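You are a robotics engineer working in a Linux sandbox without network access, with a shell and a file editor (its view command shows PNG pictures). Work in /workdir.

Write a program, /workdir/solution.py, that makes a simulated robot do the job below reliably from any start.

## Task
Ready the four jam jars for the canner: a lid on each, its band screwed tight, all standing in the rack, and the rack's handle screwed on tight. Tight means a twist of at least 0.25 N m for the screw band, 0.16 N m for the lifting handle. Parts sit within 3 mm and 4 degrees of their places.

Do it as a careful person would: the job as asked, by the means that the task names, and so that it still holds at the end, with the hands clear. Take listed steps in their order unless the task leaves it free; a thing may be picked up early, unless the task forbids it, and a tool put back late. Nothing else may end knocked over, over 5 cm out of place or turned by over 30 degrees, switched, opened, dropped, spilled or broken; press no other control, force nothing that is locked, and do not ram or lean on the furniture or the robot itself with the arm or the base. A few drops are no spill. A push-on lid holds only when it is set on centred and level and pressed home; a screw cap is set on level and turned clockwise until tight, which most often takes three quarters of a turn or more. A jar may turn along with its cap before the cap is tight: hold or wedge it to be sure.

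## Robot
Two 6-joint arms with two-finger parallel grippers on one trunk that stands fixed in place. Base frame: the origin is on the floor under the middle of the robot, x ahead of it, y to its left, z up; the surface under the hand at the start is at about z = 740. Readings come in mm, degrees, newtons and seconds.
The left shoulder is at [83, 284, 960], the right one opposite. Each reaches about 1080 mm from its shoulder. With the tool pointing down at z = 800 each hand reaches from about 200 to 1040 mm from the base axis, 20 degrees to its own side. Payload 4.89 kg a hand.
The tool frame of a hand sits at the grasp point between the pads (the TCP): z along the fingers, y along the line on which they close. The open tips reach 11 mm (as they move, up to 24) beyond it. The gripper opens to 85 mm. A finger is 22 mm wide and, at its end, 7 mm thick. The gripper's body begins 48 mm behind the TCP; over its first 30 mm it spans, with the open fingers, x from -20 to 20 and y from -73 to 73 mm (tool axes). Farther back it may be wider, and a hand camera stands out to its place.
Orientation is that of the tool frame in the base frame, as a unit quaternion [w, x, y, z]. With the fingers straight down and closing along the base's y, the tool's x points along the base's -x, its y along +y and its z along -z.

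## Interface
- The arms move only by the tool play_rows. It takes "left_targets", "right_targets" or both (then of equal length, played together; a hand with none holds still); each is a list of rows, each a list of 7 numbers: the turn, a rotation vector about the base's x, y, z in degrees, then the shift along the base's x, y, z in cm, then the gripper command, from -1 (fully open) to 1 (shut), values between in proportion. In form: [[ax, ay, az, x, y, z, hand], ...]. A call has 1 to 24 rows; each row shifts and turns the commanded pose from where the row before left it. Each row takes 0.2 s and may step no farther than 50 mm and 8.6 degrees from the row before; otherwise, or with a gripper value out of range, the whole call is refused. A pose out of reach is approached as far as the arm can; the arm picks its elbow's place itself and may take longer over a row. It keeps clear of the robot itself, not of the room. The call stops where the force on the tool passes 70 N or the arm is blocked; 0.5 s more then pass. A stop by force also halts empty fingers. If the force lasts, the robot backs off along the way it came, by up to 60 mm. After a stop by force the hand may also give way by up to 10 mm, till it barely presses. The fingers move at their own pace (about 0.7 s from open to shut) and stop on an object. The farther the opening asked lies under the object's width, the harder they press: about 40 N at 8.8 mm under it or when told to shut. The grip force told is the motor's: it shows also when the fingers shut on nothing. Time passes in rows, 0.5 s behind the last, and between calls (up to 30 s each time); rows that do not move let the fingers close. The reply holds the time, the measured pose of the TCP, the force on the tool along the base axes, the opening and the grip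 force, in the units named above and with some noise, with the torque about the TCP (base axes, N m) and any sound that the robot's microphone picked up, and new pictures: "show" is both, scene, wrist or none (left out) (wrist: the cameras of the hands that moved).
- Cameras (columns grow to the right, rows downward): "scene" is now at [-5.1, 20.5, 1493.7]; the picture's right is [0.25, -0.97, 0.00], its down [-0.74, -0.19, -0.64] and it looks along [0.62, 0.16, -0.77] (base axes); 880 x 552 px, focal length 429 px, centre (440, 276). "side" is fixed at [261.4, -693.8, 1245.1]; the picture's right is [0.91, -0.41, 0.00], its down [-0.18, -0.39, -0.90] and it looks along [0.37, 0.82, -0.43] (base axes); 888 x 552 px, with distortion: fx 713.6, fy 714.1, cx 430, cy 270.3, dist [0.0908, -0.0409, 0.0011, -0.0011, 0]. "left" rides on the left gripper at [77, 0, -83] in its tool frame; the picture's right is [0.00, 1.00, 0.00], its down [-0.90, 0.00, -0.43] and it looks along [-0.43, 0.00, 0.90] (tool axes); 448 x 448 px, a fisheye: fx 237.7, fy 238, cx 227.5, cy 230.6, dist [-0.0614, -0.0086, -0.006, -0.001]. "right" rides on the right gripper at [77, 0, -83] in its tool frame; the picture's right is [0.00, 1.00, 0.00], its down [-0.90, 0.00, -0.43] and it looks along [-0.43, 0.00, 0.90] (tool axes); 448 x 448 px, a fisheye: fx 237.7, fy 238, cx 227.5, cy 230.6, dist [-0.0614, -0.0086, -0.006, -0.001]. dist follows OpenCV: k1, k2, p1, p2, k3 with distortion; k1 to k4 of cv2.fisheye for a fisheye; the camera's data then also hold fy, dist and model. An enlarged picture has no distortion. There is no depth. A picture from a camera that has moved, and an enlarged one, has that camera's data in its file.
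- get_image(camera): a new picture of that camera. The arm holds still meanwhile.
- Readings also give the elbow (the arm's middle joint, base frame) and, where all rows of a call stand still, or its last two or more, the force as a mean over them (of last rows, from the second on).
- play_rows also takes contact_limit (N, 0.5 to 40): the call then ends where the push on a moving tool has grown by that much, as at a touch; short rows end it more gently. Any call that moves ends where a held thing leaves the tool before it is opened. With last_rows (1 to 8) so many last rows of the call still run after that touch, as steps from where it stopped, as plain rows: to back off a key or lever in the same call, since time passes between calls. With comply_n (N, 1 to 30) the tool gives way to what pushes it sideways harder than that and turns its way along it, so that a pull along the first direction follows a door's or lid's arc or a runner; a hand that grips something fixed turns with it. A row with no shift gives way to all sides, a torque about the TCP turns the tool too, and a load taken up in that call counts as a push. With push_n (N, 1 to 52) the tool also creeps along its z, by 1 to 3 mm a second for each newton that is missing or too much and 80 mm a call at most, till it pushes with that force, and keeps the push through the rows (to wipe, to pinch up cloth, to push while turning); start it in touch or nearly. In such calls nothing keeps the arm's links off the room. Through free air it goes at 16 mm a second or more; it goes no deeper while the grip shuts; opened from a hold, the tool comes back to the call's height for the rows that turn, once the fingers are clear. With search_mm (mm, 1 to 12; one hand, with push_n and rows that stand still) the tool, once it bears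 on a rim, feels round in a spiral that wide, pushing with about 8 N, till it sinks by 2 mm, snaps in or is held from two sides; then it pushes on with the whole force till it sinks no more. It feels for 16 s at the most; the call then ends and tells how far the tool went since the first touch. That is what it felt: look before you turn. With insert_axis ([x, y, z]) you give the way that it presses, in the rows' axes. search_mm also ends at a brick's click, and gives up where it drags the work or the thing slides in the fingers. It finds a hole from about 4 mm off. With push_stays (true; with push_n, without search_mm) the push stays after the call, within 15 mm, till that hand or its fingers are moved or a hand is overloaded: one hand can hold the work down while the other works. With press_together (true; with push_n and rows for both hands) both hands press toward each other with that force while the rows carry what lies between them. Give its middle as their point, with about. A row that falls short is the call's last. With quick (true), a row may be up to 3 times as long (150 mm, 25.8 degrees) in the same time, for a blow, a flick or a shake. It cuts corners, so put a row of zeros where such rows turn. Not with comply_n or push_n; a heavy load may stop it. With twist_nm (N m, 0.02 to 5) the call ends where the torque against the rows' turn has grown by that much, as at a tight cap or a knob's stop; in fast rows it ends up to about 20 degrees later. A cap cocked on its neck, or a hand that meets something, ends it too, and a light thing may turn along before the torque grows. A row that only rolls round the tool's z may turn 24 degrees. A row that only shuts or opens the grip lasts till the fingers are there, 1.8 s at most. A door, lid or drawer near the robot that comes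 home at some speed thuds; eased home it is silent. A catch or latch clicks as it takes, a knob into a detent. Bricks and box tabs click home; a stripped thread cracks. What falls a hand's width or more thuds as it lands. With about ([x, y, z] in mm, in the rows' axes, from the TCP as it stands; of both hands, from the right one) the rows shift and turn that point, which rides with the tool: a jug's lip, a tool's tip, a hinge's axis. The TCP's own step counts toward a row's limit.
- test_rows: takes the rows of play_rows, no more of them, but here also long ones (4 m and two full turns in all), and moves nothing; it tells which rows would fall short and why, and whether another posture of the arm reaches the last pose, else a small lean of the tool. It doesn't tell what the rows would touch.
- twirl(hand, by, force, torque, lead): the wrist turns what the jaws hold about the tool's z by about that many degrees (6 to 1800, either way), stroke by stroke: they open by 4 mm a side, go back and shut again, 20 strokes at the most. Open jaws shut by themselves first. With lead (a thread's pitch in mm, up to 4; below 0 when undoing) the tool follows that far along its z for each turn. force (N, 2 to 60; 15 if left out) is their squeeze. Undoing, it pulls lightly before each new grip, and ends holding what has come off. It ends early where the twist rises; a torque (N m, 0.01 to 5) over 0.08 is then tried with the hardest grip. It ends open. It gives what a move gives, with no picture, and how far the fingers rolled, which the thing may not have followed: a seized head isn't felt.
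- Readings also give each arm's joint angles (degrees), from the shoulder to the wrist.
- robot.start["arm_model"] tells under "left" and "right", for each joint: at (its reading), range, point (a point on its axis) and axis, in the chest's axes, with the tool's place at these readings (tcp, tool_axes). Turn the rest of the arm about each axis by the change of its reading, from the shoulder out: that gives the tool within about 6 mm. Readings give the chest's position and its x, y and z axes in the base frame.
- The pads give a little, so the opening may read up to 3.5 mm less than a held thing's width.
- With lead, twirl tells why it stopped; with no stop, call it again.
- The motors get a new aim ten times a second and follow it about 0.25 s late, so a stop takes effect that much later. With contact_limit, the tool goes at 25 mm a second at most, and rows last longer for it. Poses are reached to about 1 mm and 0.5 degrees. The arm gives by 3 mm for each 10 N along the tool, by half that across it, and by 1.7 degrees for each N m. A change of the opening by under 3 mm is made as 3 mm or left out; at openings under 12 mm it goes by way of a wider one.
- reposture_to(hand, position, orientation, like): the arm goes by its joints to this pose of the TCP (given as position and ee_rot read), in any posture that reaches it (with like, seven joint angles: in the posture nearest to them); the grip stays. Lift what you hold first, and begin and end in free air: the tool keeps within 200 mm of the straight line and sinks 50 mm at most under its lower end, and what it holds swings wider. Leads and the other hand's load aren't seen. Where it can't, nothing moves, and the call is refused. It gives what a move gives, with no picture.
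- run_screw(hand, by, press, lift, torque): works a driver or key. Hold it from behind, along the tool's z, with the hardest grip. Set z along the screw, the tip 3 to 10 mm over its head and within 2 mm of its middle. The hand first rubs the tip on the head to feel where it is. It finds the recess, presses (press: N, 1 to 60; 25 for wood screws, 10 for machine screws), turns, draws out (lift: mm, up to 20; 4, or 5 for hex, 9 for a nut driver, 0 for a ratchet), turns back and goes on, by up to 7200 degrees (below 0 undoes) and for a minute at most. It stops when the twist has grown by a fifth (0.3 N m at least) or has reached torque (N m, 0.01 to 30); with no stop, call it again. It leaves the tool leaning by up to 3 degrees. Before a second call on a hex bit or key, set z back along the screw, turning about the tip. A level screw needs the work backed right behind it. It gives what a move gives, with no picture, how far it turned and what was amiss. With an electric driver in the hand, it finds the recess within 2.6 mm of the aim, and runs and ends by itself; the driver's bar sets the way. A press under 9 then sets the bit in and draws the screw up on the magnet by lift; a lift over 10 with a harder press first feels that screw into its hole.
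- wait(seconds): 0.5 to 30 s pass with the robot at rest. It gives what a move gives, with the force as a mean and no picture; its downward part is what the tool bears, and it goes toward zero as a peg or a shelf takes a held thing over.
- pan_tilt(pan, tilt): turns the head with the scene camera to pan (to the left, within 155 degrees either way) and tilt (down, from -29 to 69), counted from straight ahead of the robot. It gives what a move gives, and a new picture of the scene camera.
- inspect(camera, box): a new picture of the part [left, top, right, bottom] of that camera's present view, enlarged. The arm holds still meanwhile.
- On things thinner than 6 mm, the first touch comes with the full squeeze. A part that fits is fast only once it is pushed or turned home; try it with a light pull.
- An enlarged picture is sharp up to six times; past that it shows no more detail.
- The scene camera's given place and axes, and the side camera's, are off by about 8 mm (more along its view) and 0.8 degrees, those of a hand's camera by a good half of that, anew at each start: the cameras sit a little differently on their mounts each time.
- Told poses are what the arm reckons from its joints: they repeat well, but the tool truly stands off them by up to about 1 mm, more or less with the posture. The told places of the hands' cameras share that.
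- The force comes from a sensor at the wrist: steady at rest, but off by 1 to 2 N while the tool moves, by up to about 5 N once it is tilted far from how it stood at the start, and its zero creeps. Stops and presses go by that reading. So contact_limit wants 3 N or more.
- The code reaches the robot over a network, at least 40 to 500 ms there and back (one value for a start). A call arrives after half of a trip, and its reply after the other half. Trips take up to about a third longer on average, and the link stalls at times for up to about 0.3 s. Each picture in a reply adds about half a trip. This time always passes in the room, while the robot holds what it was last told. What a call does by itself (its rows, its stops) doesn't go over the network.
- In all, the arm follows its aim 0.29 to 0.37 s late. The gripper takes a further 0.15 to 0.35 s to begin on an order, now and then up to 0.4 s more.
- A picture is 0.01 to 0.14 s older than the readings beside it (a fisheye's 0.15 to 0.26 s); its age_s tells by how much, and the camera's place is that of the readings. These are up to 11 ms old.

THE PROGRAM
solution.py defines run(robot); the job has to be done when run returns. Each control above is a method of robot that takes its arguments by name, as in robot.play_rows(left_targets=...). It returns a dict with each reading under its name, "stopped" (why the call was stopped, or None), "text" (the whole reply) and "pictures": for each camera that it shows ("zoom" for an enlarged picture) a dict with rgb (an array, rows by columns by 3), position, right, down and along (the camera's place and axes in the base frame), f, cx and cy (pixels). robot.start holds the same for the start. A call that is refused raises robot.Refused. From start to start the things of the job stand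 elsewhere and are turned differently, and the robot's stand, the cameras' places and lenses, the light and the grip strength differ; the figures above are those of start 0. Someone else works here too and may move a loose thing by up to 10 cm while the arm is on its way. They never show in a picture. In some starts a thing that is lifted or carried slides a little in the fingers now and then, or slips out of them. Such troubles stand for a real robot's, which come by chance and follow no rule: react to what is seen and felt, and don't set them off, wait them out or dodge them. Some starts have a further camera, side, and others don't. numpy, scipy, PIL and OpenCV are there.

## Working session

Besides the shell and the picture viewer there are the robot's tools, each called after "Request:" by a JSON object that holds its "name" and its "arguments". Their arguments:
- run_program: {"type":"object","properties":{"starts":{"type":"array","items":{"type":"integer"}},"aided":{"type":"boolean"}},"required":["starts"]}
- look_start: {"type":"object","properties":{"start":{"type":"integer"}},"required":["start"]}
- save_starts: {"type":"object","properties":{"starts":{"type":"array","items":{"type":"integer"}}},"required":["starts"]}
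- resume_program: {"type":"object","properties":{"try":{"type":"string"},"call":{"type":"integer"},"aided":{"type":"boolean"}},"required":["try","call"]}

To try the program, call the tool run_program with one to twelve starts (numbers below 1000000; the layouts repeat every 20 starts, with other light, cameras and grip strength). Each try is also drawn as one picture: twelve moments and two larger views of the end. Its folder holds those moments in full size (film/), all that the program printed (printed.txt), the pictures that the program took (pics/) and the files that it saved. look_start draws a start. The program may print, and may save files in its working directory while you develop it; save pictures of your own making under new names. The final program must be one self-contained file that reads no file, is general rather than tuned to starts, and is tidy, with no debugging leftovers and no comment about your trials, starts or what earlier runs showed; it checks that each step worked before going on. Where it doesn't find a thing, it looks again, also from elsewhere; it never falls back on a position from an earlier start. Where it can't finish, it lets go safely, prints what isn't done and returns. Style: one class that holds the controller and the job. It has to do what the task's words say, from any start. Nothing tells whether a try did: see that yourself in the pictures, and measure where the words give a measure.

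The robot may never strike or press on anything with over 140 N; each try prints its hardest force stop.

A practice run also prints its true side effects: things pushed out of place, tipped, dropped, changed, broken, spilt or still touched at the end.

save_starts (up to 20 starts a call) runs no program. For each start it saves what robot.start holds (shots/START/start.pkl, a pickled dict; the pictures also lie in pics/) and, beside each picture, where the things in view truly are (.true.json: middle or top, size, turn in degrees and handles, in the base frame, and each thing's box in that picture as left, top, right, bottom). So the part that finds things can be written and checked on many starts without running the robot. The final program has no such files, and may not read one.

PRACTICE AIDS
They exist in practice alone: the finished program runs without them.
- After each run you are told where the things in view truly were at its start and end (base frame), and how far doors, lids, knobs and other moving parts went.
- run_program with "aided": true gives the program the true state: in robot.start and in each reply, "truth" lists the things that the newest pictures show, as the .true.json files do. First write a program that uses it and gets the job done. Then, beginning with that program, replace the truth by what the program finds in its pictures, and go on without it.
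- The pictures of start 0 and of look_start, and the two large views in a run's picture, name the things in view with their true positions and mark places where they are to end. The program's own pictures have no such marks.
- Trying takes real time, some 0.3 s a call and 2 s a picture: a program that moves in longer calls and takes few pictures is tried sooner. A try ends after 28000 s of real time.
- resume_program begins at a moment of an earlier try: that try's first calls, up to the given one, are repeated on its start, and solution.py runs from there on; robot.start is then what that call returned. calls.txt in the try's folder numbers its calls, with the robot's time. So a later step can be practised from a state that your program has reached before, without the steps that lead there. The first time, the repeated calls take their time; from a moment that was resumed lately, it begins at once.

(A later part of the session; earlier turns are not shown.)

```bash
cd /workdir && sed -n 1,380p dev/p6.py
```

```text
# ---------------------------------------------------------------- the controller and the job

SURVEYS = [{"left": [(540, 430, 1030), (760, 470, 1080)], "right": [(540, -170, 1030), (760, -130, 1080)]},
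           {"left": [(400, 330, 1000), (660, 200, 1020)], "right": [(400, -130, 1000), (640, -400, 1020)]}]
LEAST_MATCH = dict(rack=0.6, closed=0.6, banded=0.6, lidded=0.7, jar=0.65, lid=0.9, band=0.8, handle=0.5)
THREADS = {"band": Record(pitch=4.0, depth=6.0, push=10, snug=0.13, tight=0.52),
           "handle": Record(pitch=1.25, depth=3.5, push=8, snug=0.09, tight=0.34)}
NAMES = dict(jar="a jar has no lid", lidded="a jar has no band", banded="a band is not tight")


class Canner:
    """Drives the two arms through the job. A step that goes wrong raises RuntimeError."""

    def __init__(self, robot):
        self.robot = robot
        self.readings = dict(robot.start)
        self.opening = dict.fromkeys(HANDS, 85.0)
        self.load = dict.fromkeys(HANDS)
        self.fix = dict.fromkeys(HANDS, np.zeros(6))
        self.wood = dict.fromkeys(HANDS)
        self.room = Record(floor=np.full((1, 1), TABLE + BOARD), space=np.full((1, 1, 1), 999.0), failed=[])
        self.calibrated = self.handle_tight = False
        self.wanted = dict(rack=1, closed=0, banded=0, lidded=0, jar=4, lid=4, band=4, handle=1)
        self.things, self.posts, self.aims = [], [], []
        self.station = None

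    # ------------------------------------------------------------ moving

    def call(self, control, **arguments):
        reply = getattr(self.robot, control)(**arguments)
        self.readings.update(reply)
        return reply

    def tool(self, hand, readings=None):
        readings = readings or self.readings
        w, x, y, z = readings[hand + "_ee_rot"]
        return frame(readings[hand + "_position"], Rotation.from_quat([x, y, z, w]).as_matrix())

    def width(self, hand):
        return self.readings[hand + "_grip_width"]

    def play(self, hand, moves, **options):
        """Play moves of a turn and a shift each. True if a limit among the options ended them."""
        fingers = 1 - 2 * self.opening[hand] / 85
        rows = [[*map(float, move[:3]), *(float(mm) / 10 for mm in move[3:]), fingers] for move in moves]
        for first in range(0, len(rows), 24):
            stopped = self.call("play_rows", **{hand + "_targets": rows[first:first + 24]}, **options)["stopped"]
            load = self.load[hand]
            if load and self.width(hand) < load.grip.width - 5:
                self.load[hand] = None
                raise RuntimeError(f"the {load.kind} slipped out of the {hand} hand")
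            if stopped and not ("contact_limit" in options or "twist_nm" in options):
                raise RuntimeError(stopped)
            if stopped:
                return True
        return False

    def follow(self, hand, path, rest=0, **options):
        turns = Rotation.from_matrix(path.axes[1:] @ path.axes[:-1].transpose(0, 2, 1)).as_rotvec(degrees=True)
        moves = np.hstack([turns, np.diff(path.place, axis=0)])
        return self.play(hand, np.vstack([moves, np.zeros((rest, 6))]), **options)

    def line(self, hand, goal, step, **options):
        start = self.tool(hand)
        return self.follow(hand, joined(start, blend(start, goal, step)), **options)

    def settle(self, hand, goal):
        """Take out what is left between the tool and its goal, in free air."""
        for _ in range(2):
            tool = self.tool(hand)
            if (np.linalg.norm(goal.place - tool.place) > 0.45
                    or np.linalg.norm(turn_vector(goal.axes @ tool.axes.T)) > 0.35):
                self.line(hand, goal, 8)

    def roll(self, hand, angle):
        """Turn the tool on the spot, counterclockwise as seen from above."""
        count = int(1 + abs(angle) / 22)
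        move = [*(-self.tool(hand).axes[:, 2] * angle / count), 0, 0, 0]
        self.play(hand, [move] * count + [np.zeros(6)] * 2)

    def grip(self, hand, opening):
        self.opening[hand] = min(opening, 85.0)
        self.play(hand, np.zeros((1, 6)))

    def obstacles(self, *without):
        return [thing for thing in self.things + self.posts if not any(thing is other for other in without)]

    def gaps(self, hand, tools):
        """The clearance of the hand, its load and its arm at these poses."""
        load = self.load[hand]
        points = hull(self.width(hand)) if load else hull(self.width(hand), self.opening[hand])
        if load:
            points = np.vstack([np.pad(np.vstack(rims(load)), ((0, 0), (0, 1)), constant_values=3), points])
        return clearance(hand, tools, points, self.room, self.obstacles(), self.tool(OTHER[hand]))

    def travel(self, hand, goal):
        """Go to a pose by the first route that keeps well clear of everything."""
        best, best_slack = None, -12
        for path in routes(hand, self.tool(hand), goal):
            arm = posture(hand, path)
            if arm.margin.min() < -4 or np.abs(np.diff(arm.roll, prepend=arm.roll[0])).max() > 45:
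                continue
            gaps = self.gaps(hand, path)
            run = np.cumsum(np.linalg.norm(np.diff(path.place, axis=0, prepend=path.place[:1]), axis=1))
            need = np.minimum(22, np.minimum(gaps[0] + 0.3 * np.maximum(run - 50, 0),
                                             gaps[-1] + 0.3 * np.maximum(run[-1] - run - 50, 0)))
            slack = (gaps - need).min() if gaps.min() > min(2, gaps[0] - 1, gaps[-1] - 1) else -99
            if slack > best_slack:
                best, best_slack = path, slack
            if slack > -1.5:
                break
        if best is None:
            raise RuntimeError(f"the {hand} hand has no free way")
        if len(best.place) > 1:
            self.follow(hand, best, rest=2)
        if np.linalg.norm(self.tool(hand).place - goal.place) > 6:
            raise RuntimeError(f"the {hand} hand fell short")

    def hover(self, hand, tool):
        """Go to this pose, or to the nearest one above it or towards the arm that is free."""
        inward = unit((shoulder(hand) - tool.place) * [1, 1, 0])
        steps = np.array([pull * inward + lift * UP for pull in (0, 25, 50, 90, 140, -30, -70) for lift in (0, 30, 70, 130)])
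        tools = shifted(tool, steps[np.argsort(np.linalg.norm(steps, axis=1))])
        free = (self.gaps(hand, tools) > 12) & (posture(hand, tools).margin > 0)
        if not free.any():
            raise RuntimeError(f"the {hand} hand has no room to look")
        self.travel(hand, one_of(tools, np.argmax(free)))

    def park(self, hand):
        if np.linalg.norm(self.tool(hand).place - parking(hand).place) > 10:
            self.travel(hand, parking(hand))

    # ------------------------------------------------------------ looking

    def all(self, *kinds):
        return [thing for thing in self.things if thing.kind in kinds]

    def carried(self, hand):
        """The pose of the hand's load in the base frame."""
        tool, load = self.tool(hand), self.load[hand]
        return pose(load.kind, tool.place + tool.axes @ load.centre, tool.axes @ load.axis)

    def picture(self, hand):
        picture = self.call("get_image", camera=hand)["pictures"][hand]
        return make_view(picture, hand, self.tool(hand), self.width(hand), self.fix[hand])

    def zoom(self, hand, thing, behind=(), grow=14):
        """An enlarged picture of a thing; where it lies behind the other things given is left out."""
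        then, now = self.tool(hand, self.robot.start), self.tool(hand)
        lens = camera(self.robot.start["pictures"][hand], self.fix[hand])
        if thing.kind == "rack":
            points = thing.centre + 1.45 * RACK_HALF * heading(np.arange(0, 360, 20))
        else:
            points = np.vstack(rims(thing, grow))
        pixels = project(lens, then.place + (points - now.place) @ now.axes @ then.axes.T)
        middle, half = (pixels.max(0) + pixels.min(0)) / 2, np.ptp(pixels, axis=0).max() / 2
        box = np.clip([middle - half, middle + half], 0, lens.size).astype(int)
        if np.diff(box, axis=0).min() < 30:
            raise RuntimeError(f"the {thing.kind} is out of sight")
        picture = self.call("inspect", camera=hand, box=box.ravel().tolist())["pictures"]["zoom"]
        return make_view(picture, hand, self.tool(hand), self.width(hand), self.fix[hand], self.wood[hand],
                         [points for other in behind for points in rims(other, 2)])

    def look(self, hand, thing):
        """Bring a thing's pose up to date from where the hand stands; a tilted one takes two views."""
        behind = [self.carried(hand)] if self.load[hand] else []
        if thing.kind == "rack":
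            behind += [other for other in self.all(*JARS, "handle") if level_distance(other.centre, thing.centre) < 130]
        views = [self.zoom(hand, thing, behind)]
        found = locate(thing, views)
        if np.linalg.norm(found.centre - thing.centre) > 6 or found.score < LEAST_MATCH[thing.kind]:
            found = max(found, locate(recognise(thing, views, as_it_is=9), views), key=lambda fit: fit.score)
        if found.kind != "rack" and angle_between(found.axis, UP) > 0.1 and not self.load[hand]:
            tool = self.tool(hand)
            asides = shifted(tool, np.outer([50, -50], tool.axes[:, 1]))
            gaps = self.gaps(hand, asides)
            if gaps.max() > 12:
                self.travel(hand, one_of(asides, np.argmax(gaps)))
                found = locate(found, views + [self.zoom(hand, found)])
        if found.score < LEAST_MATCH[thing.kind]:
            self.room.disproved.append(pose(thing.kind, thing.centre))
            raise RuntimeError(f"the {thing.kind} is not where it was")
        thing.centre, thing.axis = found.centre, found.axis

    def fit_load(self, hand):
        """The pose of the load in the tool's frame, as the hand's camera shows it."""
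        tool, load, expected = self.tool(hand), self.load[hand], self.carried(hand)
        views, (x, y, z) = [self.zoom(hand, expected)], tool.axes.T
        swing = y * (0.6 if load.kind == "handle" else 1.5)
        pivot = load.grip.height * expected.axis
        ways = np.array([[*x, 0, 0, 0], [*y * 0.4, 0, 0, 0], [*z, 0, 0, 0], [*np.cross(pivot, np.radians(swing)), *swing]])
        found = max((search(expected, views, ways, spread, 0.5) for spread in (2.5, 7)), key=lambda fit: fit.score)
        fit = snap(found, views, ways, (1.5, 1.0, 0.7))
        return pose(load.kind, (fit.centre - tool.place) @ tool.axes, fit.axis @ tool.axes, found.score)

    def look_at_load(self, hand):
        """See whether the load has slid or swung between the fingers since it was taken."""
        load, seen = self.load[hand], self.fit_load(hand)
        slide, swing = (seen.centre - load.seen.centre) * [1, 0, 1], angle_between(seen.axis, load.seen.axis)
        sideways = abs(slide @ unit([1, 0, 0.8]))
        if min(seen.score, load.seen.score) > 0.35 and (sideways > 1.2 or swing > (1.5 if load.kind == "handle" else 5)):
            load.centre, load.axis, load.seen = load.centre + slide, align(load.seen.axis, seen.axis) @ load.axis, seen

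    def turn_and_look(self, hand, place, take):
        """What the function takes at three rolls of the hand over a place."""
        outward = np.degrees(np.arctan2(*(place - shoulder(hand))[1::-1])) + 10 * SIDE[hand]
        way = 1 if posture(hand, self.tool(hand)).roll * SIDE[hand] < 0 else -1
        self.hover(hand, frame(place, down(outward - 115 * way)))
        taken = [take()]
        for _ in range(2):
            self.roll(hand, 115 * way)
            taken.append(take())
        return taken

    def calibrate(self, hand, views):
        """Find how a hand's camera truly sits on its mount by rolling it over the lids."""
        lids = lids_on_posts(views)
        if not lids:
            raise RuntimeError("no lid is in sight")
        self.park(OTHER[hand])
        nearest = min(lids, key=lambda lid: level_distance(lid.centre, shoulder(hand)))
        wide, close = zip(*self.turn_and_look(hand, nearest.centre + 225 * UP,
                                              lambda: (self.picture(hand), self.zoom(hand, nearest, grow=24))))
        close += tuple(self.turn_and_look(hand, nearest.centre + 140 * UP, lambda: self.zoom(hand, nearest, grow=24)))
        groups = [lid_edges(nearest, close)] + [lid_edges(lid, wide) for lid in lids]
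        if len(groups[0].edges) < 4:
            raise RuntimeError("the lid is not where it was")
        self.fix[hand] = calibrate(groups)

    def take_stock(self):
        """Look over the whole table and find every thing of the job."""
        views, known = [], self.things
        for survey in SURVEYS:
            for hand in HANDS:
                self.park(OTHER[hand])
                self.opening[hand] = 85.0
                for place in survey[hand]:
                    views += self.turn_and_look(hand, np.array(place, float), lambda: self.picture(hand))
                self.wood[hand] = np.median([view.wood for view in views if view.hand == hand], 0)
            if not self.calibrated:
                self.room = map_room(views)
                for hand in ("right", "left"):
                    self.calibrate(hand, views)
                for view in views:
                    mount(view, self.fix[view.hand])
                self.room, self.calibrated = map_room(views), True
            self.things = identify(views, self.room, self.wanted, known)
            if not self.missing():
                break
        for whole, parts in (("banded", ("lidded", "band")), ("lidded", ("jar", "lid"))):
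            if whole in self.missing():
                self.recount([whole], parts)
                self.things = identify(views, self.room, self.wanted, self.things)
        self.posts = self.posts or [pose("post", [*lid.centre[:2], TABLE + 26]) for lid in self.all("lid")
                                    if 20 < lid.centre[2] - TABLE < 40]

    def missing(self):
        return [kind for kind, count in self.wanted.items() if len(self.all(kind)) < count]

    def recount(self, old, new):
        for kind in old:
            self.wanted[kind] -= 1
        for kind in new:
            self.wanted[kind] += 1

    # ------------------------------------------------------------ picking and placing

    def plan(self, thing, goals, support=None, hands=HANDS):
        """The best hand and grasp with which the thing can be picked up and put on one of the goals."""
        plans = []
        for hand in hands:
            now = self.tool(hand)
            for rank, grip in enumerate(GRIPS[thing.kind][:1 if support and thing.kind == "handle" else None]):
                tools, worth = rate(hand, thing, grip, self.room, self.obstacles(thing, support))
                if worth.max() < 0:
                    continue
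                worth -= 0.012 * np.abs(posture(hand, tools).roll - posture(hand, now).roll).reshape(worth.shape)
                puts = np.max([rate(hand, goal, grip, self.room, self.obstacles(thing, support))[1] for goal in goals], (0, 2))
                total = np.where((worth > 0) & (puts[:, None] > 0), worth + 0.5 * puts[:, None], -1)
                index = np.argmax(total)
                if total.max() > 0:
                    plans.append(Record(thing=thing, hand=hand, grip=grip, lean=grip.leans[index // len(ROLLS)],
                                        tool=one_of(tools, index),
                                        worth=total.max() - 9 * min(rank, 1) - 0.004 * level_distance(thing.centre, shoulder(hand))))
        return max(plans, key=lambda plan: plan.worth, default=None)

    def close_on(self, hand, grip, tool):
        """Feel the way in with open fingers and shut them on a thing of the grip's width."""
        self.opening[hand] = grip.width + 14
        before = shifted(tool, -grip.back * tool.axes[:, 2])
        self.travel(hand, before)
        self.settle(hand, before)
        if self.line(hand, tool, 5, contact_limit=6) and np.linalg.norm(self.tool(hand).place - tool.place) > 2:
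            raise RuntimeError(f"the {hand} hand met something on its way in")
        self.settle(hand, tool)
        self.shut(hand, grip)

    def shut(self, hand, grip):
        self.grip(hand, grip.shut)
        if not -3.5 < self.width(hand) - grip.width < 2.5:
            raise RuntimeError(f"the {hand} hand closed to {self.width(hand)} mm, not {grip.width}")

    def back_out(self, hand, grip):
        """Open the fingers and draw them out from round the thing."""
        self.load[hand] = None
        self.grip(hand, grip.width + 12)
        tool = self.tool(hand)
        self.line(hand, shifted(tool, -grip.back * tool.axes[:, 2]), 14)

    def view_point(self, hand, grip, tool):
        self.aims.append(tool)
        self.hover(hand, shifted(tool, -(grip.back + 65) * tool.axes[:, 2]))

    def take(self, hand, thing, grip, lean, tool):
        """Close the hand on a thing, which then is its load."""
        self.close_on(hand, grip, tool)
        tool = self.tool(hand)
        self.things = [other for other in self.things if other is not thing]
        load = pose(thing.kind, (thing.centre - tool.place) @ tool.axes * [1, 0, 1], thing.axis @ tool.axes * [1, 0, 1])
        load.grip, load.stood = Record(**{**vars(grip), "leans": np.array([lean])}), thing.axis
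        self.load[hand] = load
        load.seen = self.fit_load(hand)

    def fetch(self, things, goals, support=None):
        """Pick up one of the things so that it can go on a goal; the hand that has it, or None."""
        plans = [self.plan(thing, goals, support) for thing in things]
        plan = max(filter(None, plans), key=lambda plan: plan.worth, default=None)
        if not plan:
            return None
        hand, thing = plan.hand, plan.thing
        self.park(OTHER[hand])
        self.opening[hand] = 85.0
        for _ in range(3):
            self.view_point(hand, plan.grip, plan.tool)
            self.look(hand, thing)
            seen_from, plan = plan.tool, self.plan(thing, goals, support, [hand])
            if not plan:
                return None
            if (np.linalg.norm(plan.tool.place - seen_from.place) < 15
                    and np.linalg.norm(turn_vector(plan.tool.axes @ seen_from.axes.T)) < 50):
                break
        self.take(hand, thing, plan.grip, plan.lean, plan.tool)
        self.line(hand, shifted(self.tool(hand), 35 * UP), 9)
        return hand

    def aim(self, hand, goals, support=None):
        """The goal that the load can best be put on, and the tool's pose there."""
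        for drop in (0, 4, 12):
            options = []
            for goal in goals:
                raised = pose(goal.kind, goal.centre + drop * UP, goal.axis)
                tools, worth = rate(hand, raised, self.load[hand].grip, self.room, self.obstacles(support))
                worth = worth[0] - 0.012 * np.abs(posture(hand, tools).roll - posture(hand, self.tool(hand)).roll)
                options.append((worth.max(), goal, one_of(tools, np.argmax(worth))))
            worth, goal, tool = max(options, key=lambda option: option[0], default=(-1, None, None))
            if worth > 0:
                return goal, tool
        raise RuntimeError(f"there is no room to put the {self.load[hand].kind} down")

    def lower(self, hand, goal, tool, above, past):
        """Lower the load onto its goal until it touches; how far above the goal that was."""
        load = self.load[hand]
        axes = align(tool.axes @ load.axis, goal.axis) @ tool.axes
        seat = frame(goal.centre - axes @ load.centre, axes)
        self.travel(hand, shifted(seat, above * UP))
        self.settle(hand, shifted(seat, above * UP))
        self.line(hand, shifted(seat, -past * UP), 2.5, contact_limit=7 if load.kind in JARS else 4)
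        return self.tool(hand).place[2] - seat.place[2]

    def leave(self, hand, goal):
        """Let go of the load at its goal and see how it has come to rest."""
        grip = self.load[hand].grip
        self.things.append(goal)
        self.back_out(hand, grip)
        self.opening[hand] = 85.0
        self.hover(hand, shifted(self.tool(hand), -65 * self.tool(hand).axes[:, 2]))
        self.look(hand, goal)

    def put_down(self, hand, goals):
```

```bash
cd /workdir && sed -n 380,700p dev/p6.py; cat dev/hook.py
```

```text
    def put_down(self, hand, goals):
        """Put the load on the table at one of the goals."""
        goal, tool = self.aim(hand, goals)
        if goal.kind in ("handle", "lid", "band"):
            self.hover(hand, shifted(tool, 40 * UP))
            self.look_at_load(hand)
        self.lower(hand, goal, tool, 25, 12)
        self.leave(hand, goal)

    def resting_places(self, kind, without=None, tilt=0):
        """Poses for a thing on free spots of the table, away from the station."""
        spots = free_spots(self.room, self.obstacles(without))
        if self.station is not None:
            spots.sort(key=lambda spot: -min(level_distance(spot, self.station), 170))
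        axes = heading(np.arange(0, 360, 90)) if tilt == 90 else [UP * np.cos(np.radians(tilt))]
        return [pose(kind, spot + lowest(kind, axis) * UP, axis) for spot in spots[:4 // len(axes)] for axis in axes]

    def turn_over(self, thing):
        """Pass a thing that lies upside down to the other hand, which puts it down the right way up."""
        giver = self.fetch([thing], [thing])
        if not giver:
            raise RuntimeError(f"the upturned {thing.kind} cannot be reached")
        taker, held, grip = OTHER[giver], self.load[giver].grip, GRIPS[thing.kind][0]
        shown = pose(thing.kind, [560, 100 * SIDE[giver], 1050], heading(-120 * SIDE[giver]) + 0.55 * UP)
        gives, takes = grasps(shown, held, held.leans, ROLLS), grasps(shown, grip, [0], ROLLS + 90)
        index = np.argmax(np.minimum(posture(giver, gives).margin, 25) + np.minimum(posture(taker, takes).margin, 25)
                          - 0.02 * np.abs(posture(giver, gives).roll) - 0.02 * np.abs(posture(taker, takes).roll))
        self.travel(giver, one_of(gives, index))
        self.opening[taker] = 85.0
        self.view_point(taker, grip, one_of(takes, index))
        self.take(taker, shown, grip, 0, one_of(takes, index))
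        self.back_out(giver, held)
        self.line(giver, shifted(self.tool(giver), -70 * shown.axis), 14)
        self.park(giver)
        self.put_down(taker, self.resting_places(thing.kind))

    def set_aside(self, things):
        """Move one of the things to a free spot, where it is easier to take: upright if that can be done."""
        for tilt in (0, 90):
            for thing in things:
                if thing.kind in ("lid", "band") and thing.axis[2] < -0.7:
                    return self.turn_over(thing)
                goals = self.resting_places(thing.kind, thing, tilt)
                hand = goals and (not tilt or thing.kind in JARS + ("handle",)) and self.fetch([thing], goals)
                if hand:
                    return self.put_down(hand, goals)
        raise RuntimeError(f"no {things[0].kind} can be reached")

    def bring(self, things, support, goals):
        """Fetch one of the things and hold it over its goal on the support, which is looked at anew.

        Gives the hand, the goal and the tool's pose there; None if a thing had to be set aside first.
        """
        hand = self.fetch(things, goals(), support)
        if not hand:
            return self.set_aside(things)
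        goal, tool = self.aim(hand, goals(), support)
        lift = 110 if support.kind == "rack" else 45
        self.hover(hand, shifted(tool, lift * UP - 48 * unit(tool.axes[:, 0] * [1, 1, 0])))
        self.look(hand, support)
        if angle_between(support.axis, UP) > 5 and support.kind != "rack":
            raise RuntimeError("the jar does not stand upright")
        self.look_at_load(hand)
        return hand, min(goals(), key=lambda other: level_distance(other.centre, goal.centre)), tool

    # ------------------------------------------------------------ screwing

    def twist(self, hand):
        return self.readings[hand + "_moment"][2]

    def screw(self, hand, part, grip, start, sweep):
        """Turn what the hand grips clockwise, stroke by stroke, until it is tight; it ends let go."""
        thread, turned, snug = THREADS[part.kind], 0.0, False
        while turned < 360 * thread.depth / thread.pitch + 900:
            zero, twist, first = self.twist(hand), 0.0, posture(hand, self.tool(hand)).roll
            left = sweep
            while left > 2 and twist < thread.tight:
                about = ((part.centre - self.tool(hand).place) * [1, 1, 0]).tolist()
                if snug:
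                    self.play(hand, [[0, 0, -1, 0, 0, 0]] * (4 if twist < 0.5 * thread.tight else 2),
                              push_n=thread.push, about=about)
                else:
                    count = int(1 + left / 8)
                    snug = self.play(hand, [[0, 0, -left / count, 0, 0, 0]] * count, push_n=thread.push,
                                     twist_nm=thread.snug, about=about)
                twist = self.twist(hand) - zero
                left = sweep - abs(posture(hand, self.tool(hand)).roll - first)
            self.load[hand] = None
            if twist >= thread.tight:
                return self.back_out(hand, grip)
            turned, snug = turned + sweep - left, snug and twist > 0.5 * thread.snug
            self.grip(hand, grip.width + 12)
            self.roll(hand, sweep - left)
            self.settle(hand, shifted(start, -min(turned / 360 * thread.pitch, thread.depth) * UP))
            self.shut(hand, grip)
        raise RuntimeError(f"the {part.kind} does not get tight")

    def take_to_screw(self, hand, part, support):
        """Look at a part that sits on its thread, take it where the stroke is widest, and screw it tight."""
        grip = GRIPS[part.kind][0]

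        def stroke():
            upright = pose(part.kind, part.centre)
            start, sweep = widest_sweep(hand, upright, grip, self.room, self.obstacles(part, support), self.tool(OTHER[hand]))
            if sweep < 40:
                raise RuntimeError(f"there is no room to turn the {part.kind}")
            return start, sweep

        self.opening[hand] = 85.0
        self.view_point(hand, grip, stroke()[0])
        self.look(hand, part)
        start, sweep = stroke()
        self.close_on(hand, grip, start)
        self.screw(hand, part, grip, start, sweep)

    # ------------------------------------------------------------ the steps of the job

    def choose_station(self, others):
        """Find a free spot at which both hands can work on a jar; the last one if it still serves."""
        for spot in ([] if self.station is None else [self.station]) + free_spots(self.room, others):
            if (all(level_distance(spot, other.centre) > 100 for other in others)
                    and plan_hold(pose("jar", spot + 41 * UP), self.room, others)):
                self.station = spot
                return
        raise RuntimeError("there is no room to work on a jar")

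    def to_station(self, jars):
        """Stand one of the jars at the station."""
        self.choose_station(self.obstacles(*jars) if len(jars) == 1 else self.obstacles())
        goal = pose(jars[0].kind, self.station + 41 * UP)
        hand = self.fetch(jars, [goal])
        if hand:
            self.put_down(hand, [goal])
        else:
            self.set_aside(jars)

    def put_on(self, jar, kind, height, becomes):
        """Set a lid or a band on the jar."""
        parts = self.all(kind)
        parts = [part for part in parts if np.linalg.norm(part.centre - jar.centre - height * UP) < 35] or parts
        brought = self.bring(parts, jar, lambda: [pose(kind, jar.centre + height * UP)])
        if not brought:
            return
        hand, goal, tool = brought
        self.lower(hand, goal, tool, 12 if kind == "lid" else 18, 2)
        self.leave(hand, goal)
        offset = goal.centre - jar.centre - height * UP
        if np.hypot(*offset[:2]) < 2.5 and -3.5 < offset[2] < 2.2 and angle_between(goal.axis, UP) < 3.5:
            self.things = [thing for thing in self.things if thing is not goal]
            self.recount([jar.kind, kind], [becomes])
            jar.kind = becomes

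    def tighten(self, jar):
        """One hand holds the jar from the side while the other screws its band down."""
        hold = plan_hold(jar, self.room, self.obstacles(jar))
        if not hold:
            return self.to_station([jar])
        holder, worker = hold.hand, OTHER[hold.hand]
        self.park(worker)
        self.opening[holder] = 85.0
        self.view_point(holder, HOLD, hold.tool)
        self.look(holder, jar)
        self.close_on(holder, HOLD, one_of(grasps(pose("jar", jar.centre), HOLD, [hold.lean], [hold.roll]), 0))
        band = pose("band", jar.centre + BAND_REST * UP)
        self.take_to_screw(worker, band, jar)
        self.opening[worker] = 85.0
        self.hover(worker, shifted(self.tool(worker), 65 * UP))
        band.centre[2] = jar.centre[2] + BAND_SEAT
        self.look(worker, band)
        self.back_out(holder, HOLD)
        if band.centre[2] > jar.centre[2] + BAND_SEAT + 3 or angle_between(band.axis, UP) > 4:
            raise RuntimeError("the band is stuck before its seat")
        self.recount(["banded"], ["closed"])
        jar.kind = "closed"
        jar.centre[:2] = band.centre[:2]

    def racked(self, jar):
        return angle_between(jar.axis, UP) < 12 and any(
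            np.linalg.norm(ring_places(rack) - jar.centre, axis=1).min() < 12 for rack in self.all("rack"))

    def to_rack(self, jars, rack):
        def goals():
            return [pose("closed", place) for place in ring_places(rack)
                    if not any(self.racked(jar) and level_distance(jar.centre, place) < 30 for jar in self.all("closed"))]

        brought = self.bring(jars, rack, goals)
        if brought:
            hand, goal, tool = brought
            if self.lower(hand, goal, tool, 36, 6) > 10:
                raise RuntimeError("the jar does not go into its ring")
            self.leave(hand, goal)

    def fit_handle(self, handle, rack):
        """Set the handle on the rack's stud and screw it tight."""
        def goals():
            return [pose("handle", rack.centre + HANDLE_REST * UP)]

        grip = GRIPS["handle"][0]
        if angle_between(handle.axis, UP) > 12:
            return self.set_aside([handle])
        if level_distance(handle.centre, rack.centre) < 15:
            hand = min(HANDS, key=lambda hand: level_distance(rack.centre, shoulder(hand)))
            self.park(OTHER[hand])
            self.take_to_screw(hand, handle, rack)
        else:
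            brought = self.bring([handle], rack, goals)
            if not brought:
                return
            hand, handle, _ = brought
            start, sweep = widest_sweep(hand, handle, grip, self.room, self.obstacles(), self.tool(OTHER[hand]))
            if self.lower(hand, handle, start, 20, 3) > 4:
                self.play(hand, np.zeros((2, 6)), push_n=8, search_mm=4)
            if self.carried(hand).centre[2] > handle.centre[2] + 4:
                raise RuntimeError("the handle does not go onto the stud")
            self.things.append(handle)
            self.screw(hand, handle, grip, start, sweep)
        self.opening[hand] = 85.0
        self.hover(hand, shifted(self.tool(hand), 65 * UP))
        handle.centre[2] = rack.centre[2] + HANDLE_SEAT
        self.look(hand, handle)
        if np.linalg.norm(handle.centre - rack.centre - HANDLE_SEAT * UP) > 4:
            raise RuntimeError("the handle is not on its seat")
        self.handle_tight = True

    def step(self):
        """Do the next thing that the job needs; False when nothing is left that can be done."""
        rack, handles, self.aims = next(iter(self.all("rack")), None), self.all("handle"), []
        on_rack = [thing for thing in self.all("jar", "handle", "band", "lid") if rack
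                   and min(distance_to(rack, points).min() for points in rims(thing)) < 6
                   and not (thing.kind == "handle" and level_distance(thing.centre, rack.centre) < 15
                            and angle_between(thing.axis, UP) < 12)]
        loose = [jar for jar in self.all("closed") if not self.racked(jar)]
        ready = [jar for jar in self.all("jar") if self.station is not None
                 and level_distance(jar.centre, self.station) < 25 and angle_between(jar.axis, UP) < 10]
        if self.station is None:
            self.choose_station(self.obstacles())
        elif on_rack:
            self.set_aside(on_rack)
        elif loose and rack:
            self.to_rack(loose, rack)
        elif self.all("banded"):
            self.tighten(self.all("banded")[0])
        elif self.all("lidded") and self.all("band"):
            self.put_on(self.all("lidded")[0], "band", BAND_REST, "banded")
        elif ready and self.all("lid"):
            self.put_on(ready[0], "lid", LID_SEAT, "lidded")
        elif self.all("jar") and self.all("lid"):
            self.to_station(self.all("jar"))
        elif handles and rack and not self.handle_tight:
            self.fit_handle(handles[0], rack)
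        else:
            return False
        return True

    def let_go(self, hand):
        """Put down or release whatever the hand has, and draw it back."""
        load, tool = self.load[hand], self.tool(hand)
        if load:
            self.line(hand, shifted(tool, 30 * UP), 9)
            tilt = 90 * round(angle_between(load.stood, UP) / 90)
            self.put_down(hand, self.resting_places(load.kind) + self.resting_places(load.kind, tilt=tilt) * bool(tilt))
        elif tool.place[2] < TABLE + 170:
            self.grip(hand, max(self.opening[hand], self.width(hand) + 12))
            self.line(hand, shifted(tool, -60 * tool.axes[:, 2]), 10, contact_limit=15)

    def clear_hands(self):
        for action in (self.let_go, self.park):
            for hand in sorted(HANDS, key=lambda hand: self.tool(hand).axes[2, 2]):
                action(hand)

    def undone(self):
        notes = [NAMES[kind] for kind in NAMES for _ in range(self.wanted[kind])]
        count = sum(self.racked(jar) for jar in self.all("closed"))
        notes += [f"only {count} of the jars stand closed in the rack"] * (count < 4)
        return notes + ["the handle is not screwed on"] * (not self.handle_tight)

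    def work(self):
        """Work step by step; after a trouble, free the hands, look the table over and go on."""
        steps = 0
        for attempt in range(12):
            try:
                if attempt:
                    self.clear_hands()
                self.take_stock()
                while steps < 70 and self.step():
                    steps += 1
                if steps >= 70 or not self.undone() or self.missing():
                    break
            except (RuntimeError, self.robot.Refused) as trouble:
                print("Trouble:", trouble)
                self.room.failed += self.aims
        try:
            self.clear_hands()
        except (RuntimeError, self.robot.Refused) as trouble:
            print("Trouble:", trouble)
        print("Not done: " + "; ".join(self.undone()) if self.undone() else "The jars are ready for the canner.")


def run(robot):
    Canner(robot).work()


# ---- dev hook
import time as _time, pickle as _pickle, traceback as _tb
np.set_printoptions(precision=1, suppress=True, linewidth=220)
_K={'jam jar':JARS,'jar lid':('lid',),'screw band':('band',),'lifting handle':('handle',),'canning rack':('rack',)}
_META=[]; _N=[0]
def _d(t): return '%s%s t%.0f s%.2f'%(t.kind,t.centre,angle_between(t.axis,UP) if t.kind!='rack' else 0,t.score)
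def _err(c,t):
    T=[x for x in c.readings.get('truth',[]) if t.kind in _K.get(x['name'],())]
    if not T: return ''
    x=min(T,key=lambda x:np.linalg.norm(np.array(x['centre'])-t.centre))
    return ' ERR%s/t%s'%(t.centre-x['centre']+16*UP*(t.kind=='rack'),x.get('tilt'))
def _p(c,*a): print('%4.0f #%d'%(c.readings['clock'],_N[0]),*a,flush=True)
def _wrap(name,after=None,before=None):
    f=getattr(Canner,name)
    def g(c,*a,**k):
        if before: before(c,*a,**k)
        r=f(c,*a,**k)
        if after: after(c,r,*a,**k)
        return r
    setattr(Canner,name,g)
def _call(c,r,control,**k):
    _N[0]+=1
    if r.get('stopped') and 'asked' not in r['stopped']: _p(c,'   STOP',r['stopped'][:230])
    for l in r['text'].split('\n'):
        if 'sound' in l or 'heard' in l or 'thud' in l: _p(c,'   SOUND',l[:160])
_wrap('call',_call)
_loc=locate; _S=[]
def locate(t,v):
    r=_loc(t,v); _S.append(r); return r
def _look(c,r,h,t): _p(c,'  look',h[0],_d(_S[-1]),'d',t.centre-c._b,'n%d'%len(_S),_err(c,t))
def _blook(c,h,t): c._b=t.centre.copy(); _S.clear()
_wrap('look',_look,_blook)
def _zoom(c,v,h,t,behind=(),grow=14):
    _META.append(dict(n=_N[0],hand=h,thing=vars(t).copy(),tool=vars(c.tool(h)),width=c.width(h),fix=c.fix[h],wood=c.wood[h],behind=[vars(b).copy() for b in behind],pic={k:x for k,x in c.readings['pictures']['zoom'].items() if k!='rgb'},truth=c.readings.get('truth')))
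_wrap('zoom',_zoom)
_L=[]
_wrap('fit_load',lambda c,r,h:_L.append(r))
def _bl(c,h): c._e=c.carried(h); c._s=c.load[h].seen
def _terr(c,h,t):
    T=[x for x in c.readings.get('truth',[]) if t.kind in _K.get(x['name'],())]
    if not T: return ''
    x=min(T,key=lambda x:np.linalg.norm(np.array(x['centre'])-t.centre))
    return ' TRUE%s/t%s'%((x['centre']-t.centre)@c.tool(h).axes,x.get('tilt'))
def _al(c,r,h):
    f=_L[-1]
    _p(c,'  load',h[0],f.kind,'slide',f.centre-c._s.centre,'%.1fdeg s%.2f/%.2f'%(angle_between(f.axis,c._s.axis),c._s.score,f.score),'USED' if c.load[h].seen is f else '',_terr(c,h,c._e))
_wrap('look_at_load',_al,_bl)
_wrap('take',lambda c,r,h,*a:_p(c,'  ref',c.load[h].seen.centre-c.load[h].centre,'%.1fdeg s%.2f'%(angle_between(c.load[h].seen.axis,c.load[h].axis),c.load[h].seen.score),_terr(c,h,c.carried(h))))
_wrap('lower',lambda c,r,h,g,*a:_p(c,'  lower',h[0],g.kind,'%.1f'%r,'F',c.readings[h+'_wrist_force'],'touch' if c.readings['stopped'] else 'NO TOUCH'))
_wrap('close_on',lambda c,r,h,g,t:_p(c,'  grip',h[0],'w',c.width(h),'tilt %.0f'%angle_between(t.axes[:,2],-UP),'off',(c.tool(h).place-t.place)@t.axes,'F',c.readings[h+'_wrist_force']))
_wrap('calibrate',lambda c,r,h,v:_p(c,'calib',h,c.fix[h].round(2).tolist()))
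_wrap('take_stock',lambda c,r:_p(c,'stock','missing',c.missing(),'\n     '+'\n     '.join(_d(t) for t in c.things)))
for _n in ('to_station','put_on','tighten','to_rack','fit_handle','set_aside','turn_over'):
    _wrap(_n,None,lambda c,*a,_n=_n:_p(c,_n.upper(),a[1] if _n=='put_on' else ''))
def _play(c,r,h,m,**k):
    if 'push_n' in k: _p(c,'    turn %.0f'%sum(x[2] for x in m),'roll %.0f'%posture(h,c.tool(h)).roll,'M',c.twist(h),'p',c.tool(h).place,'F',c.readings[h+'_wrist_force'],'stop' if r else '')
_wrap('play',_play)
_step=Canner.step
def _st(c):
    try: return _step(c)
    except RuntimeError as e:
        _p(c,'RAISED',[(x.name,x.lineno) for x in _tb.extract_tb(e.__traceback__) if x.name not in('g','_st')],[_d(s) for s in _S]); raise
Canner.step=_st
import builtins as _b
_LOG=open('log.txt','w')
def print(*a,**k):
    _b.print(*a,file=_LOG,flush=True)
    s=' '.join(map(str,a))
    if s.startswith(('Trouble','Not done','The jars','real')): _b.print(s[:160],flush=True)
def run(robot):
    c=Canner(robot); t0=_time.time()
    try: c.work()
    finally:
        _pickle.dump(_META,open('meta.pkl','wb')); print('real %.0f s, cpu %.0f, clock %.0f'%(_time.time()-t0,_time.process_time(),c.readings['clock']))
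```

```bash
cd /workdir && grep -v "    turn\|  ref\|  load" runs/018_start210/log.txt | cut -c1-220 | head -170
```

```text
  70 #41 calib right [0.12, -0.1, 0.07, 0.11, -1.29, -2.83]
 109 #57 calib left [0.12, 0.35, 0.13, -4.77, 0.29, -0.04]
 109 #57 stock missing [] 
     rack[439.4 124.8 740. ] t0 s1.30
     jar[726.3 558.5 788.1] t3 s1.56
     jar[676.5 386.1 787.8] t2 s1.53
     jar[571.5 313.9 788.5] t3 s1.40
     jar[728.9 204.8 770.1] t88 s1.20
     lid[ 623.1 -135.   766.7] t2 s1.54
     lid[ 532.7 -135.1  765.7] t4 s1.53
     lid[ 532.9 -225.7  765.8] t5 s1.52
     lid[ 623.  -225.2  766.7] t4 s1.50
     band[648.4 568.4 758.3] t2 s1.73
     band[ 515.4 -395.8  760.9] t2 s1.52
     band[452.9 554.5 755.2] t20 s1.51
     band[ 450.2 -242.2  756.8] t14 s1.27
     handle[593.7 -60.1 807.9] t1 s0.95
 109 #57 TO_STATION 
 143 #59   look l jar[572.2 315.6 790. ] t0 s1.44 d [0.6 1.6 1.5] n1  ERR[ 0.2  0.6 -0. ]/t0
 156 #64   grip l w 56.0 tilt 0 off [-0.1  0.  -0.1] F [-0.8, -0.2, 0.0]
 170 #70   lower l jar 0.2 F [-0.6, -0.7, -1.8] touch
 176 #74   look l jar[307.3 -67.1 781. ] t0 s1.16 d [-0.7 -1.1 -0. ] n1  ERR[ 0.3 -1.1 -0. ]/t0
 176 #74 PUT_ON lid
 190 #77   look r lid[ 533.  -224.9  766. ] t0 s1.22 d [0.1 0.8 0.2] n1  ERR[ 1.   0.1 -0. ]/t0
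 202 #84   grip r w 48.4 tilt 0 off [ 0.3 -0.  -0.6] F [-0.4, 0.0, 0.1]
 208 #88   look r jar[308.3 -66.3 781. ] t0 s1.49 d [1.  0.8 0. ] n1  ERR[ 1.3 -0.3 -0. ]/t0
 215 #91   lower r lid 0.3 F [-0.8, 0.3, 0.2] touch
 221 #95   look r lid[309.2 -66.6 822. ] t0 s1.41 d [ 0.9 -0.3  0. ] n1  ERR[1.2 0.4 0. ]/t0
 221 #95 PUT_ON band
 241 #97   look r band[ 515.4 -395.4  757.5] t0 s1.45 d [-0.1  0.4 -3.4] n1  ERR[ 1.4  0.6 -0.5]/t0
 252 #102   grip r w 56.0 tilt 0 off [ 0.1 -0.2  0.1] F [-0.1, 0.0, -0.3]
 258 #106   look r lidded[307.9 -65.7 780.9] t2 s1.51 d [-0.4  0.6 -0.1] n1  ERR[ 0.9  0.3 -0.1]/t0
 268 #111   lower r band -0.5 F [-0.7, -0.6, 0.6] touch
 273 #115   look r band[309.4 -66.7 826.4] t0 s1.67 d [ 1.4 -1.   0.5] n1  ERR[0.4 0.3 0.4]/t0
 273 #115 TIGHTEN 
 282 #119   look r banded[308.8 -65.8 781. ] t0 s1.22 d [ 0.8 -0.1  0.1] n2  ERR[-0.2  1.2 -0. ]/t0
 282 #119 RAISED [('step', 1557), ('tighten', 1478), ('close_on', 1228), ('travel', 1050)] ['banded[310.5 -68.1 779.6] t4 s1.29', 'banded[308.8 -65.8 781. ] t0 s1.22']
Trouble: the right hand has no free way
 339 #147 stock missing [] 
     rack[438.8 124.7 740. ] t0 s1.42
     banded[309.8 -68.7 781.8] t1 s1.86
     jar[726.3 558.6 787.7] t3 s1.67
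     jar[676.3 385.8 787.7] t2 s1.64
     jar[729.  205.1 769.9] t88 s1.31
     lid[ 532.8 -135.1  765.2] t3 s1.65
     lid[ 623.  -135.   766.5] t2 s1.64
     lid[ 623.1 -225.1  766. ] t3 s1.62
     band[648.3 568.4 758.5] t1 s1.84
     band[453.1 554.4 755.6] t20 s1.61
     band[ 450.6 -242.   757.5] t13 s1.36
     handle[593.6 -59.8 807.4] t0 s1.04
 339 #147 TIGHTEN 
 368 #150   look r banded[309.2 -66.3 781. ] t0 s1.21 d [-0.6  2.4 -0.8] n1  ERR[ 0.2  0.7 -0. ]/t0
 382 #155 RAISED [('step', 1557), ('tighten', 1478), ('close_on', 1231)] ['banded[309.2 -66.3 781. ] t0 s1.21']
Trouble: the right hand met something on its way in
 438 #183 stock missing [] 
     rack[448.1 147.9 740. ] t0 s1.51
     banded[310.3 -68.9 782.1] t2 s1.87
     jar[726.3 558.6 787.9] t3 s1.66
     jar[676.5 385.7 787.8] t3 s1.64
     jar[729.1 205.  769.8] t88 s1.30
     lid[ 533.  -135.1  765.5] t2 s1.63
     lid[ 623.2 -134.9  766.5] t2 s1.62
     lid[ 623.3 -224.9  766.4] t2 s1.61
     band[648.4 568.3 758.5] t1 s1.86
     band[453.2 554.3 755.8] t19 s1.63
     band[ 450.7 -242.1  757.1] t13 s1.37
     handle[593.8 -59.7 807.1] t0 s1.06
 438 #183 TIGHTEN 
 477 #186   look l banded[307.2 -68.6 781. ] t0 s1.27 d [-3.1  0.4 -1.1] n1  ERR[-1.8 -1.6 -0. ]/t0
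 485 #188 RAISED [('step', 1557), ('tighten', 1478), ('close_on', 1228), ('travel', 1054)] ['banded[307.2 -68.6 781. ] t0 s1.27']
Trouble: the left hand fell short
 540 #216 stock missing [] 
     rack[448.5 147.8 740. ] t0 s1.51
     banded[309.9 -69.  782.1] t1 s1.88
     jar[726.3 558.6 787.9] t2 s1.66
     jar[676.3 385.7 787.6] t2 s1.63
     jar[728.9 205.  769.9] t88 s1.31
     lid[ 532.7 -135.2  765.6] t4 s1.64
     lid[ 622.9 -135.1  766.4] t1 s1.63
     lid[ 622.9 -225.1  766.2] t2 s1.61
     band[648.3 568.4 758.6] t0 s1.86
     band[452.8 554.3 755.3] t19 s1.60
     band[ 450.5 -242.4  757.6] t14 s1.36
     handle[593.8 -59.6 807.1] t0 s1.04
 540 #216 TIGHTEN 
 572 #219   look r banded[309. -66. 781.] t0 s1.22 d [-0.9  3.  -1.1] n1  ERR[ 0.  1. -0.]/t0
 587 #224 RAISED [('step', 1557), ('tighten', 1478), ('close_on', 1231)] ['banded[309. -66. 781.] t0 s1.22']
Trouble: the right hand met something on its way in
 644 #252 stock missing [] 
     rack[448.6 148.1 740. ] t0 s1.52
     banded[310.2 -68.9 782.4] t2 s1.89
     jar[726.4 558.4 787.9] t3 s1.67
     jar[676.4 385.7 787.6] t2 s1.64
     jar[729.  205.1 770. ] t88 s1.32
     lid[ 533.  -135.2  765.7] t2 s1.64
     lid[ 623.1 -135.1  767. ] t2 s1.64
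     lid[ 623.2 -224.8  766.5] t3 s1.61
     band[648.4 568.3 758.7] t1 s1.85
     band[453.1 554.2 756. ] t19 s1.60
     band[ 450.9 -242.3  757.9] t13 s1.35
     handle[593.9 -59.7 807.8] t0 s1.04
 644 #252 TIGHTEN 
 676 #255   look l banded[308.9 -67.1 781. ] t0 s1.30 d [-1.3  1.8 -1.4] n1  ERR[-0.1 -0.1 -0. ]/t0
 684 #257 RAISED [('step', 1557), ('tighten', 1478), ('close_on', 1228), ('travel', 1054)] ['banded[308.9 -67.1 781. ] t0 s1.30']
Trouble: the left hand fell short
 739 #285 stock missing [] 
     rack[448.4 147.1 740. ] t0 s1.52
     banded[727.4 562.1 770.2] t8 s1.25
     jar[676.3 385.6 787.9] t3 s1.64
     jar[729.  204.8 770. ] t88 s1.32
     jar[205.6 -78.  780.1] t30 s0.92
     lid[ 623.  -135.   766.4] t1 s1.63
     lid[ 622.9 -224.8  766.9] t2 s1.60
     lid[ 531.9 -134.9  765.3] t2 s1.44
     band[648.4 568.2 758.7] t2 s1.86
     band[453.1 554.2 756.2] t19 s1.60
     band[ 450.6 -242.2  757.2] t14 s1.37
     handle[ 566.9 -125.8  761.7] t88 s1.25
 739 #285 TIGHTEN 
 739 #285 TO_STATION 
 739 #285 SET_ASIDE 
 739 #285 RAISED [('step', 1557), ('tighten', 1472), ('to_station', 1450), ('set_aside', 1362)] ['banded[308.9 -67.1 781. ] t0 s1.30']
Trouble: no banded can be reached
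 814 #311 stock missing [] 
     rack[448.6 147.8 740. ] t0 s1.52
     banded[727.5 562.5 765.8] t7 s1.40
     jar[676.7 386.1 787.6] t3 s1.64
     jar[729.3 205.  770. ] t88 s1.31
     jar[ 669.  -615.8  771.6] t50 s0.85
     lid[ 623.1 -134.9  766.9] t2 s1.62
     lid[ 623.3 -225.1  766.6] t2 s1.60
     lid[ 531.8 -134.9  765.2] t4 s1.45
     band[648.5 568.5 758.3] t1 s1.86
     band[453.1 554.3 755.9] t19 s1.63
     band[ 450.6 -242.1  757.2] t13 s1.36
     handle[ 566.9 -126.   761.5] t88 s1.36
 814 #311 TIGHTEN 
 814 #311 TO_STATION 
 814 #311 SET_ASIDE 
 814 #311 RAISED [('step', 1557), ('tighten', 1472), ('to_station', 1450), ('set_aside', 1362)] ['banded[308.9 -67.1 781. ] t0 s1.30']
Trouble: no banded can be reached
 889 #337 stock missing [] 
     rack[448.7 148.2 740. ] t0 s1.51
     banded[727.8 563.2 765. ] t8 s1.39
     jar[676.6 385.9 788. ] t3 s1.63
     jar[729.1 205.1 770. ] t88 s1.31
     jar[237.1 -79.1 796.8] t38 s0.89
     lid[ 623.2 -135.2  766.8] t1 s1.64
     lid[ 623.2 -225.1  766.1] t2 s1.62
     lid[ 532.1 -134.9  765.8] t3 s1.43
     band[648.4 568.5 758.6] t1 s1.87
     band[453.4 554.2 756.7] t20 s1.62
     band[ 450.6 -242.2  757.3] t14 s1.38
     handle[ 566.9 -126.2  761.5] t88 s1.34
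 889 #337 TIGHTEN 
 889 #337 TO_STATION 
 889 #337 SET_ASIDE 
 889 #337 RAISED [('step', 1557), ('tighten', 1472), ('to_station', 1450), ('set_aside', 1362)] ['banded[308.9 -67.1 781. ] t0 s1.30']
Trouble: no banded can be reached
 961 #363 stock missing [] 
     rack[448.4 148.1 740. ] t0 s1.51
     banded[728.5 562.9 764.2] t7 s1.40
     jar[676.7 385.9 787.7] t3 s1.64
     jar[729.1 204.9 770. ] t88 s1.31
     jar[235.9 -79.1 799.1] t37 s1.03
     lid[ 623.1 -225.   766.3] t2 s1.61
     lid[ 622.9 -134.8  766.8] t2 s1.60
     lid[ 531.9 -134.8  765.3] t3 s1.46
     band[648.3 568.5 758.5] t1 s1.86
```

```bash
cd /workdir && ls runs/018_start210/ runs/018_start210/film | head -40; sed -n '150,158p;184,190p;255,262p' runs/018_start210/calls.txt | cut -c1-500
```

```text
runs/018_start210/:
calls.txt
film
film.png
log.txt
meta.pkl
pics
printed.txt
solution.py

runs/018_start210/film:
00_0s.png
01_36s.png
02_62s.png
03_109s.png
04_174s.png
05_254s.png
06_318s.png
07_474s.png
08_601s.png
09_852s.png
10_1065s.png
11_1213s.png
150 367.9 s inspect
151 374.6 s play_rows
152 377.8 s play_rows
153 379.0 s play_rows
154 380.3 s play_rows
155 381.9 s play_rows
156 383.7 s play_rows
157 387.1 s play_rows
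158 391.1 s play_rows
184 473.5 s play_rows
185 477.4 s play_rows
186 477.8 s inspect
187 483.6 s play_rows
188 484.9 s play_rows
189 486.5 s play_rows
190 487.8 s play_rows
255 676.6 s inspect
256 682.6 s play_rows
257 684.0 s play_rows
258 686.5 s play_rows
259 687.7 s play_rows
260 692.5 s play_rows
261 696.5 s play_rows
262 697.0 s get_image
```

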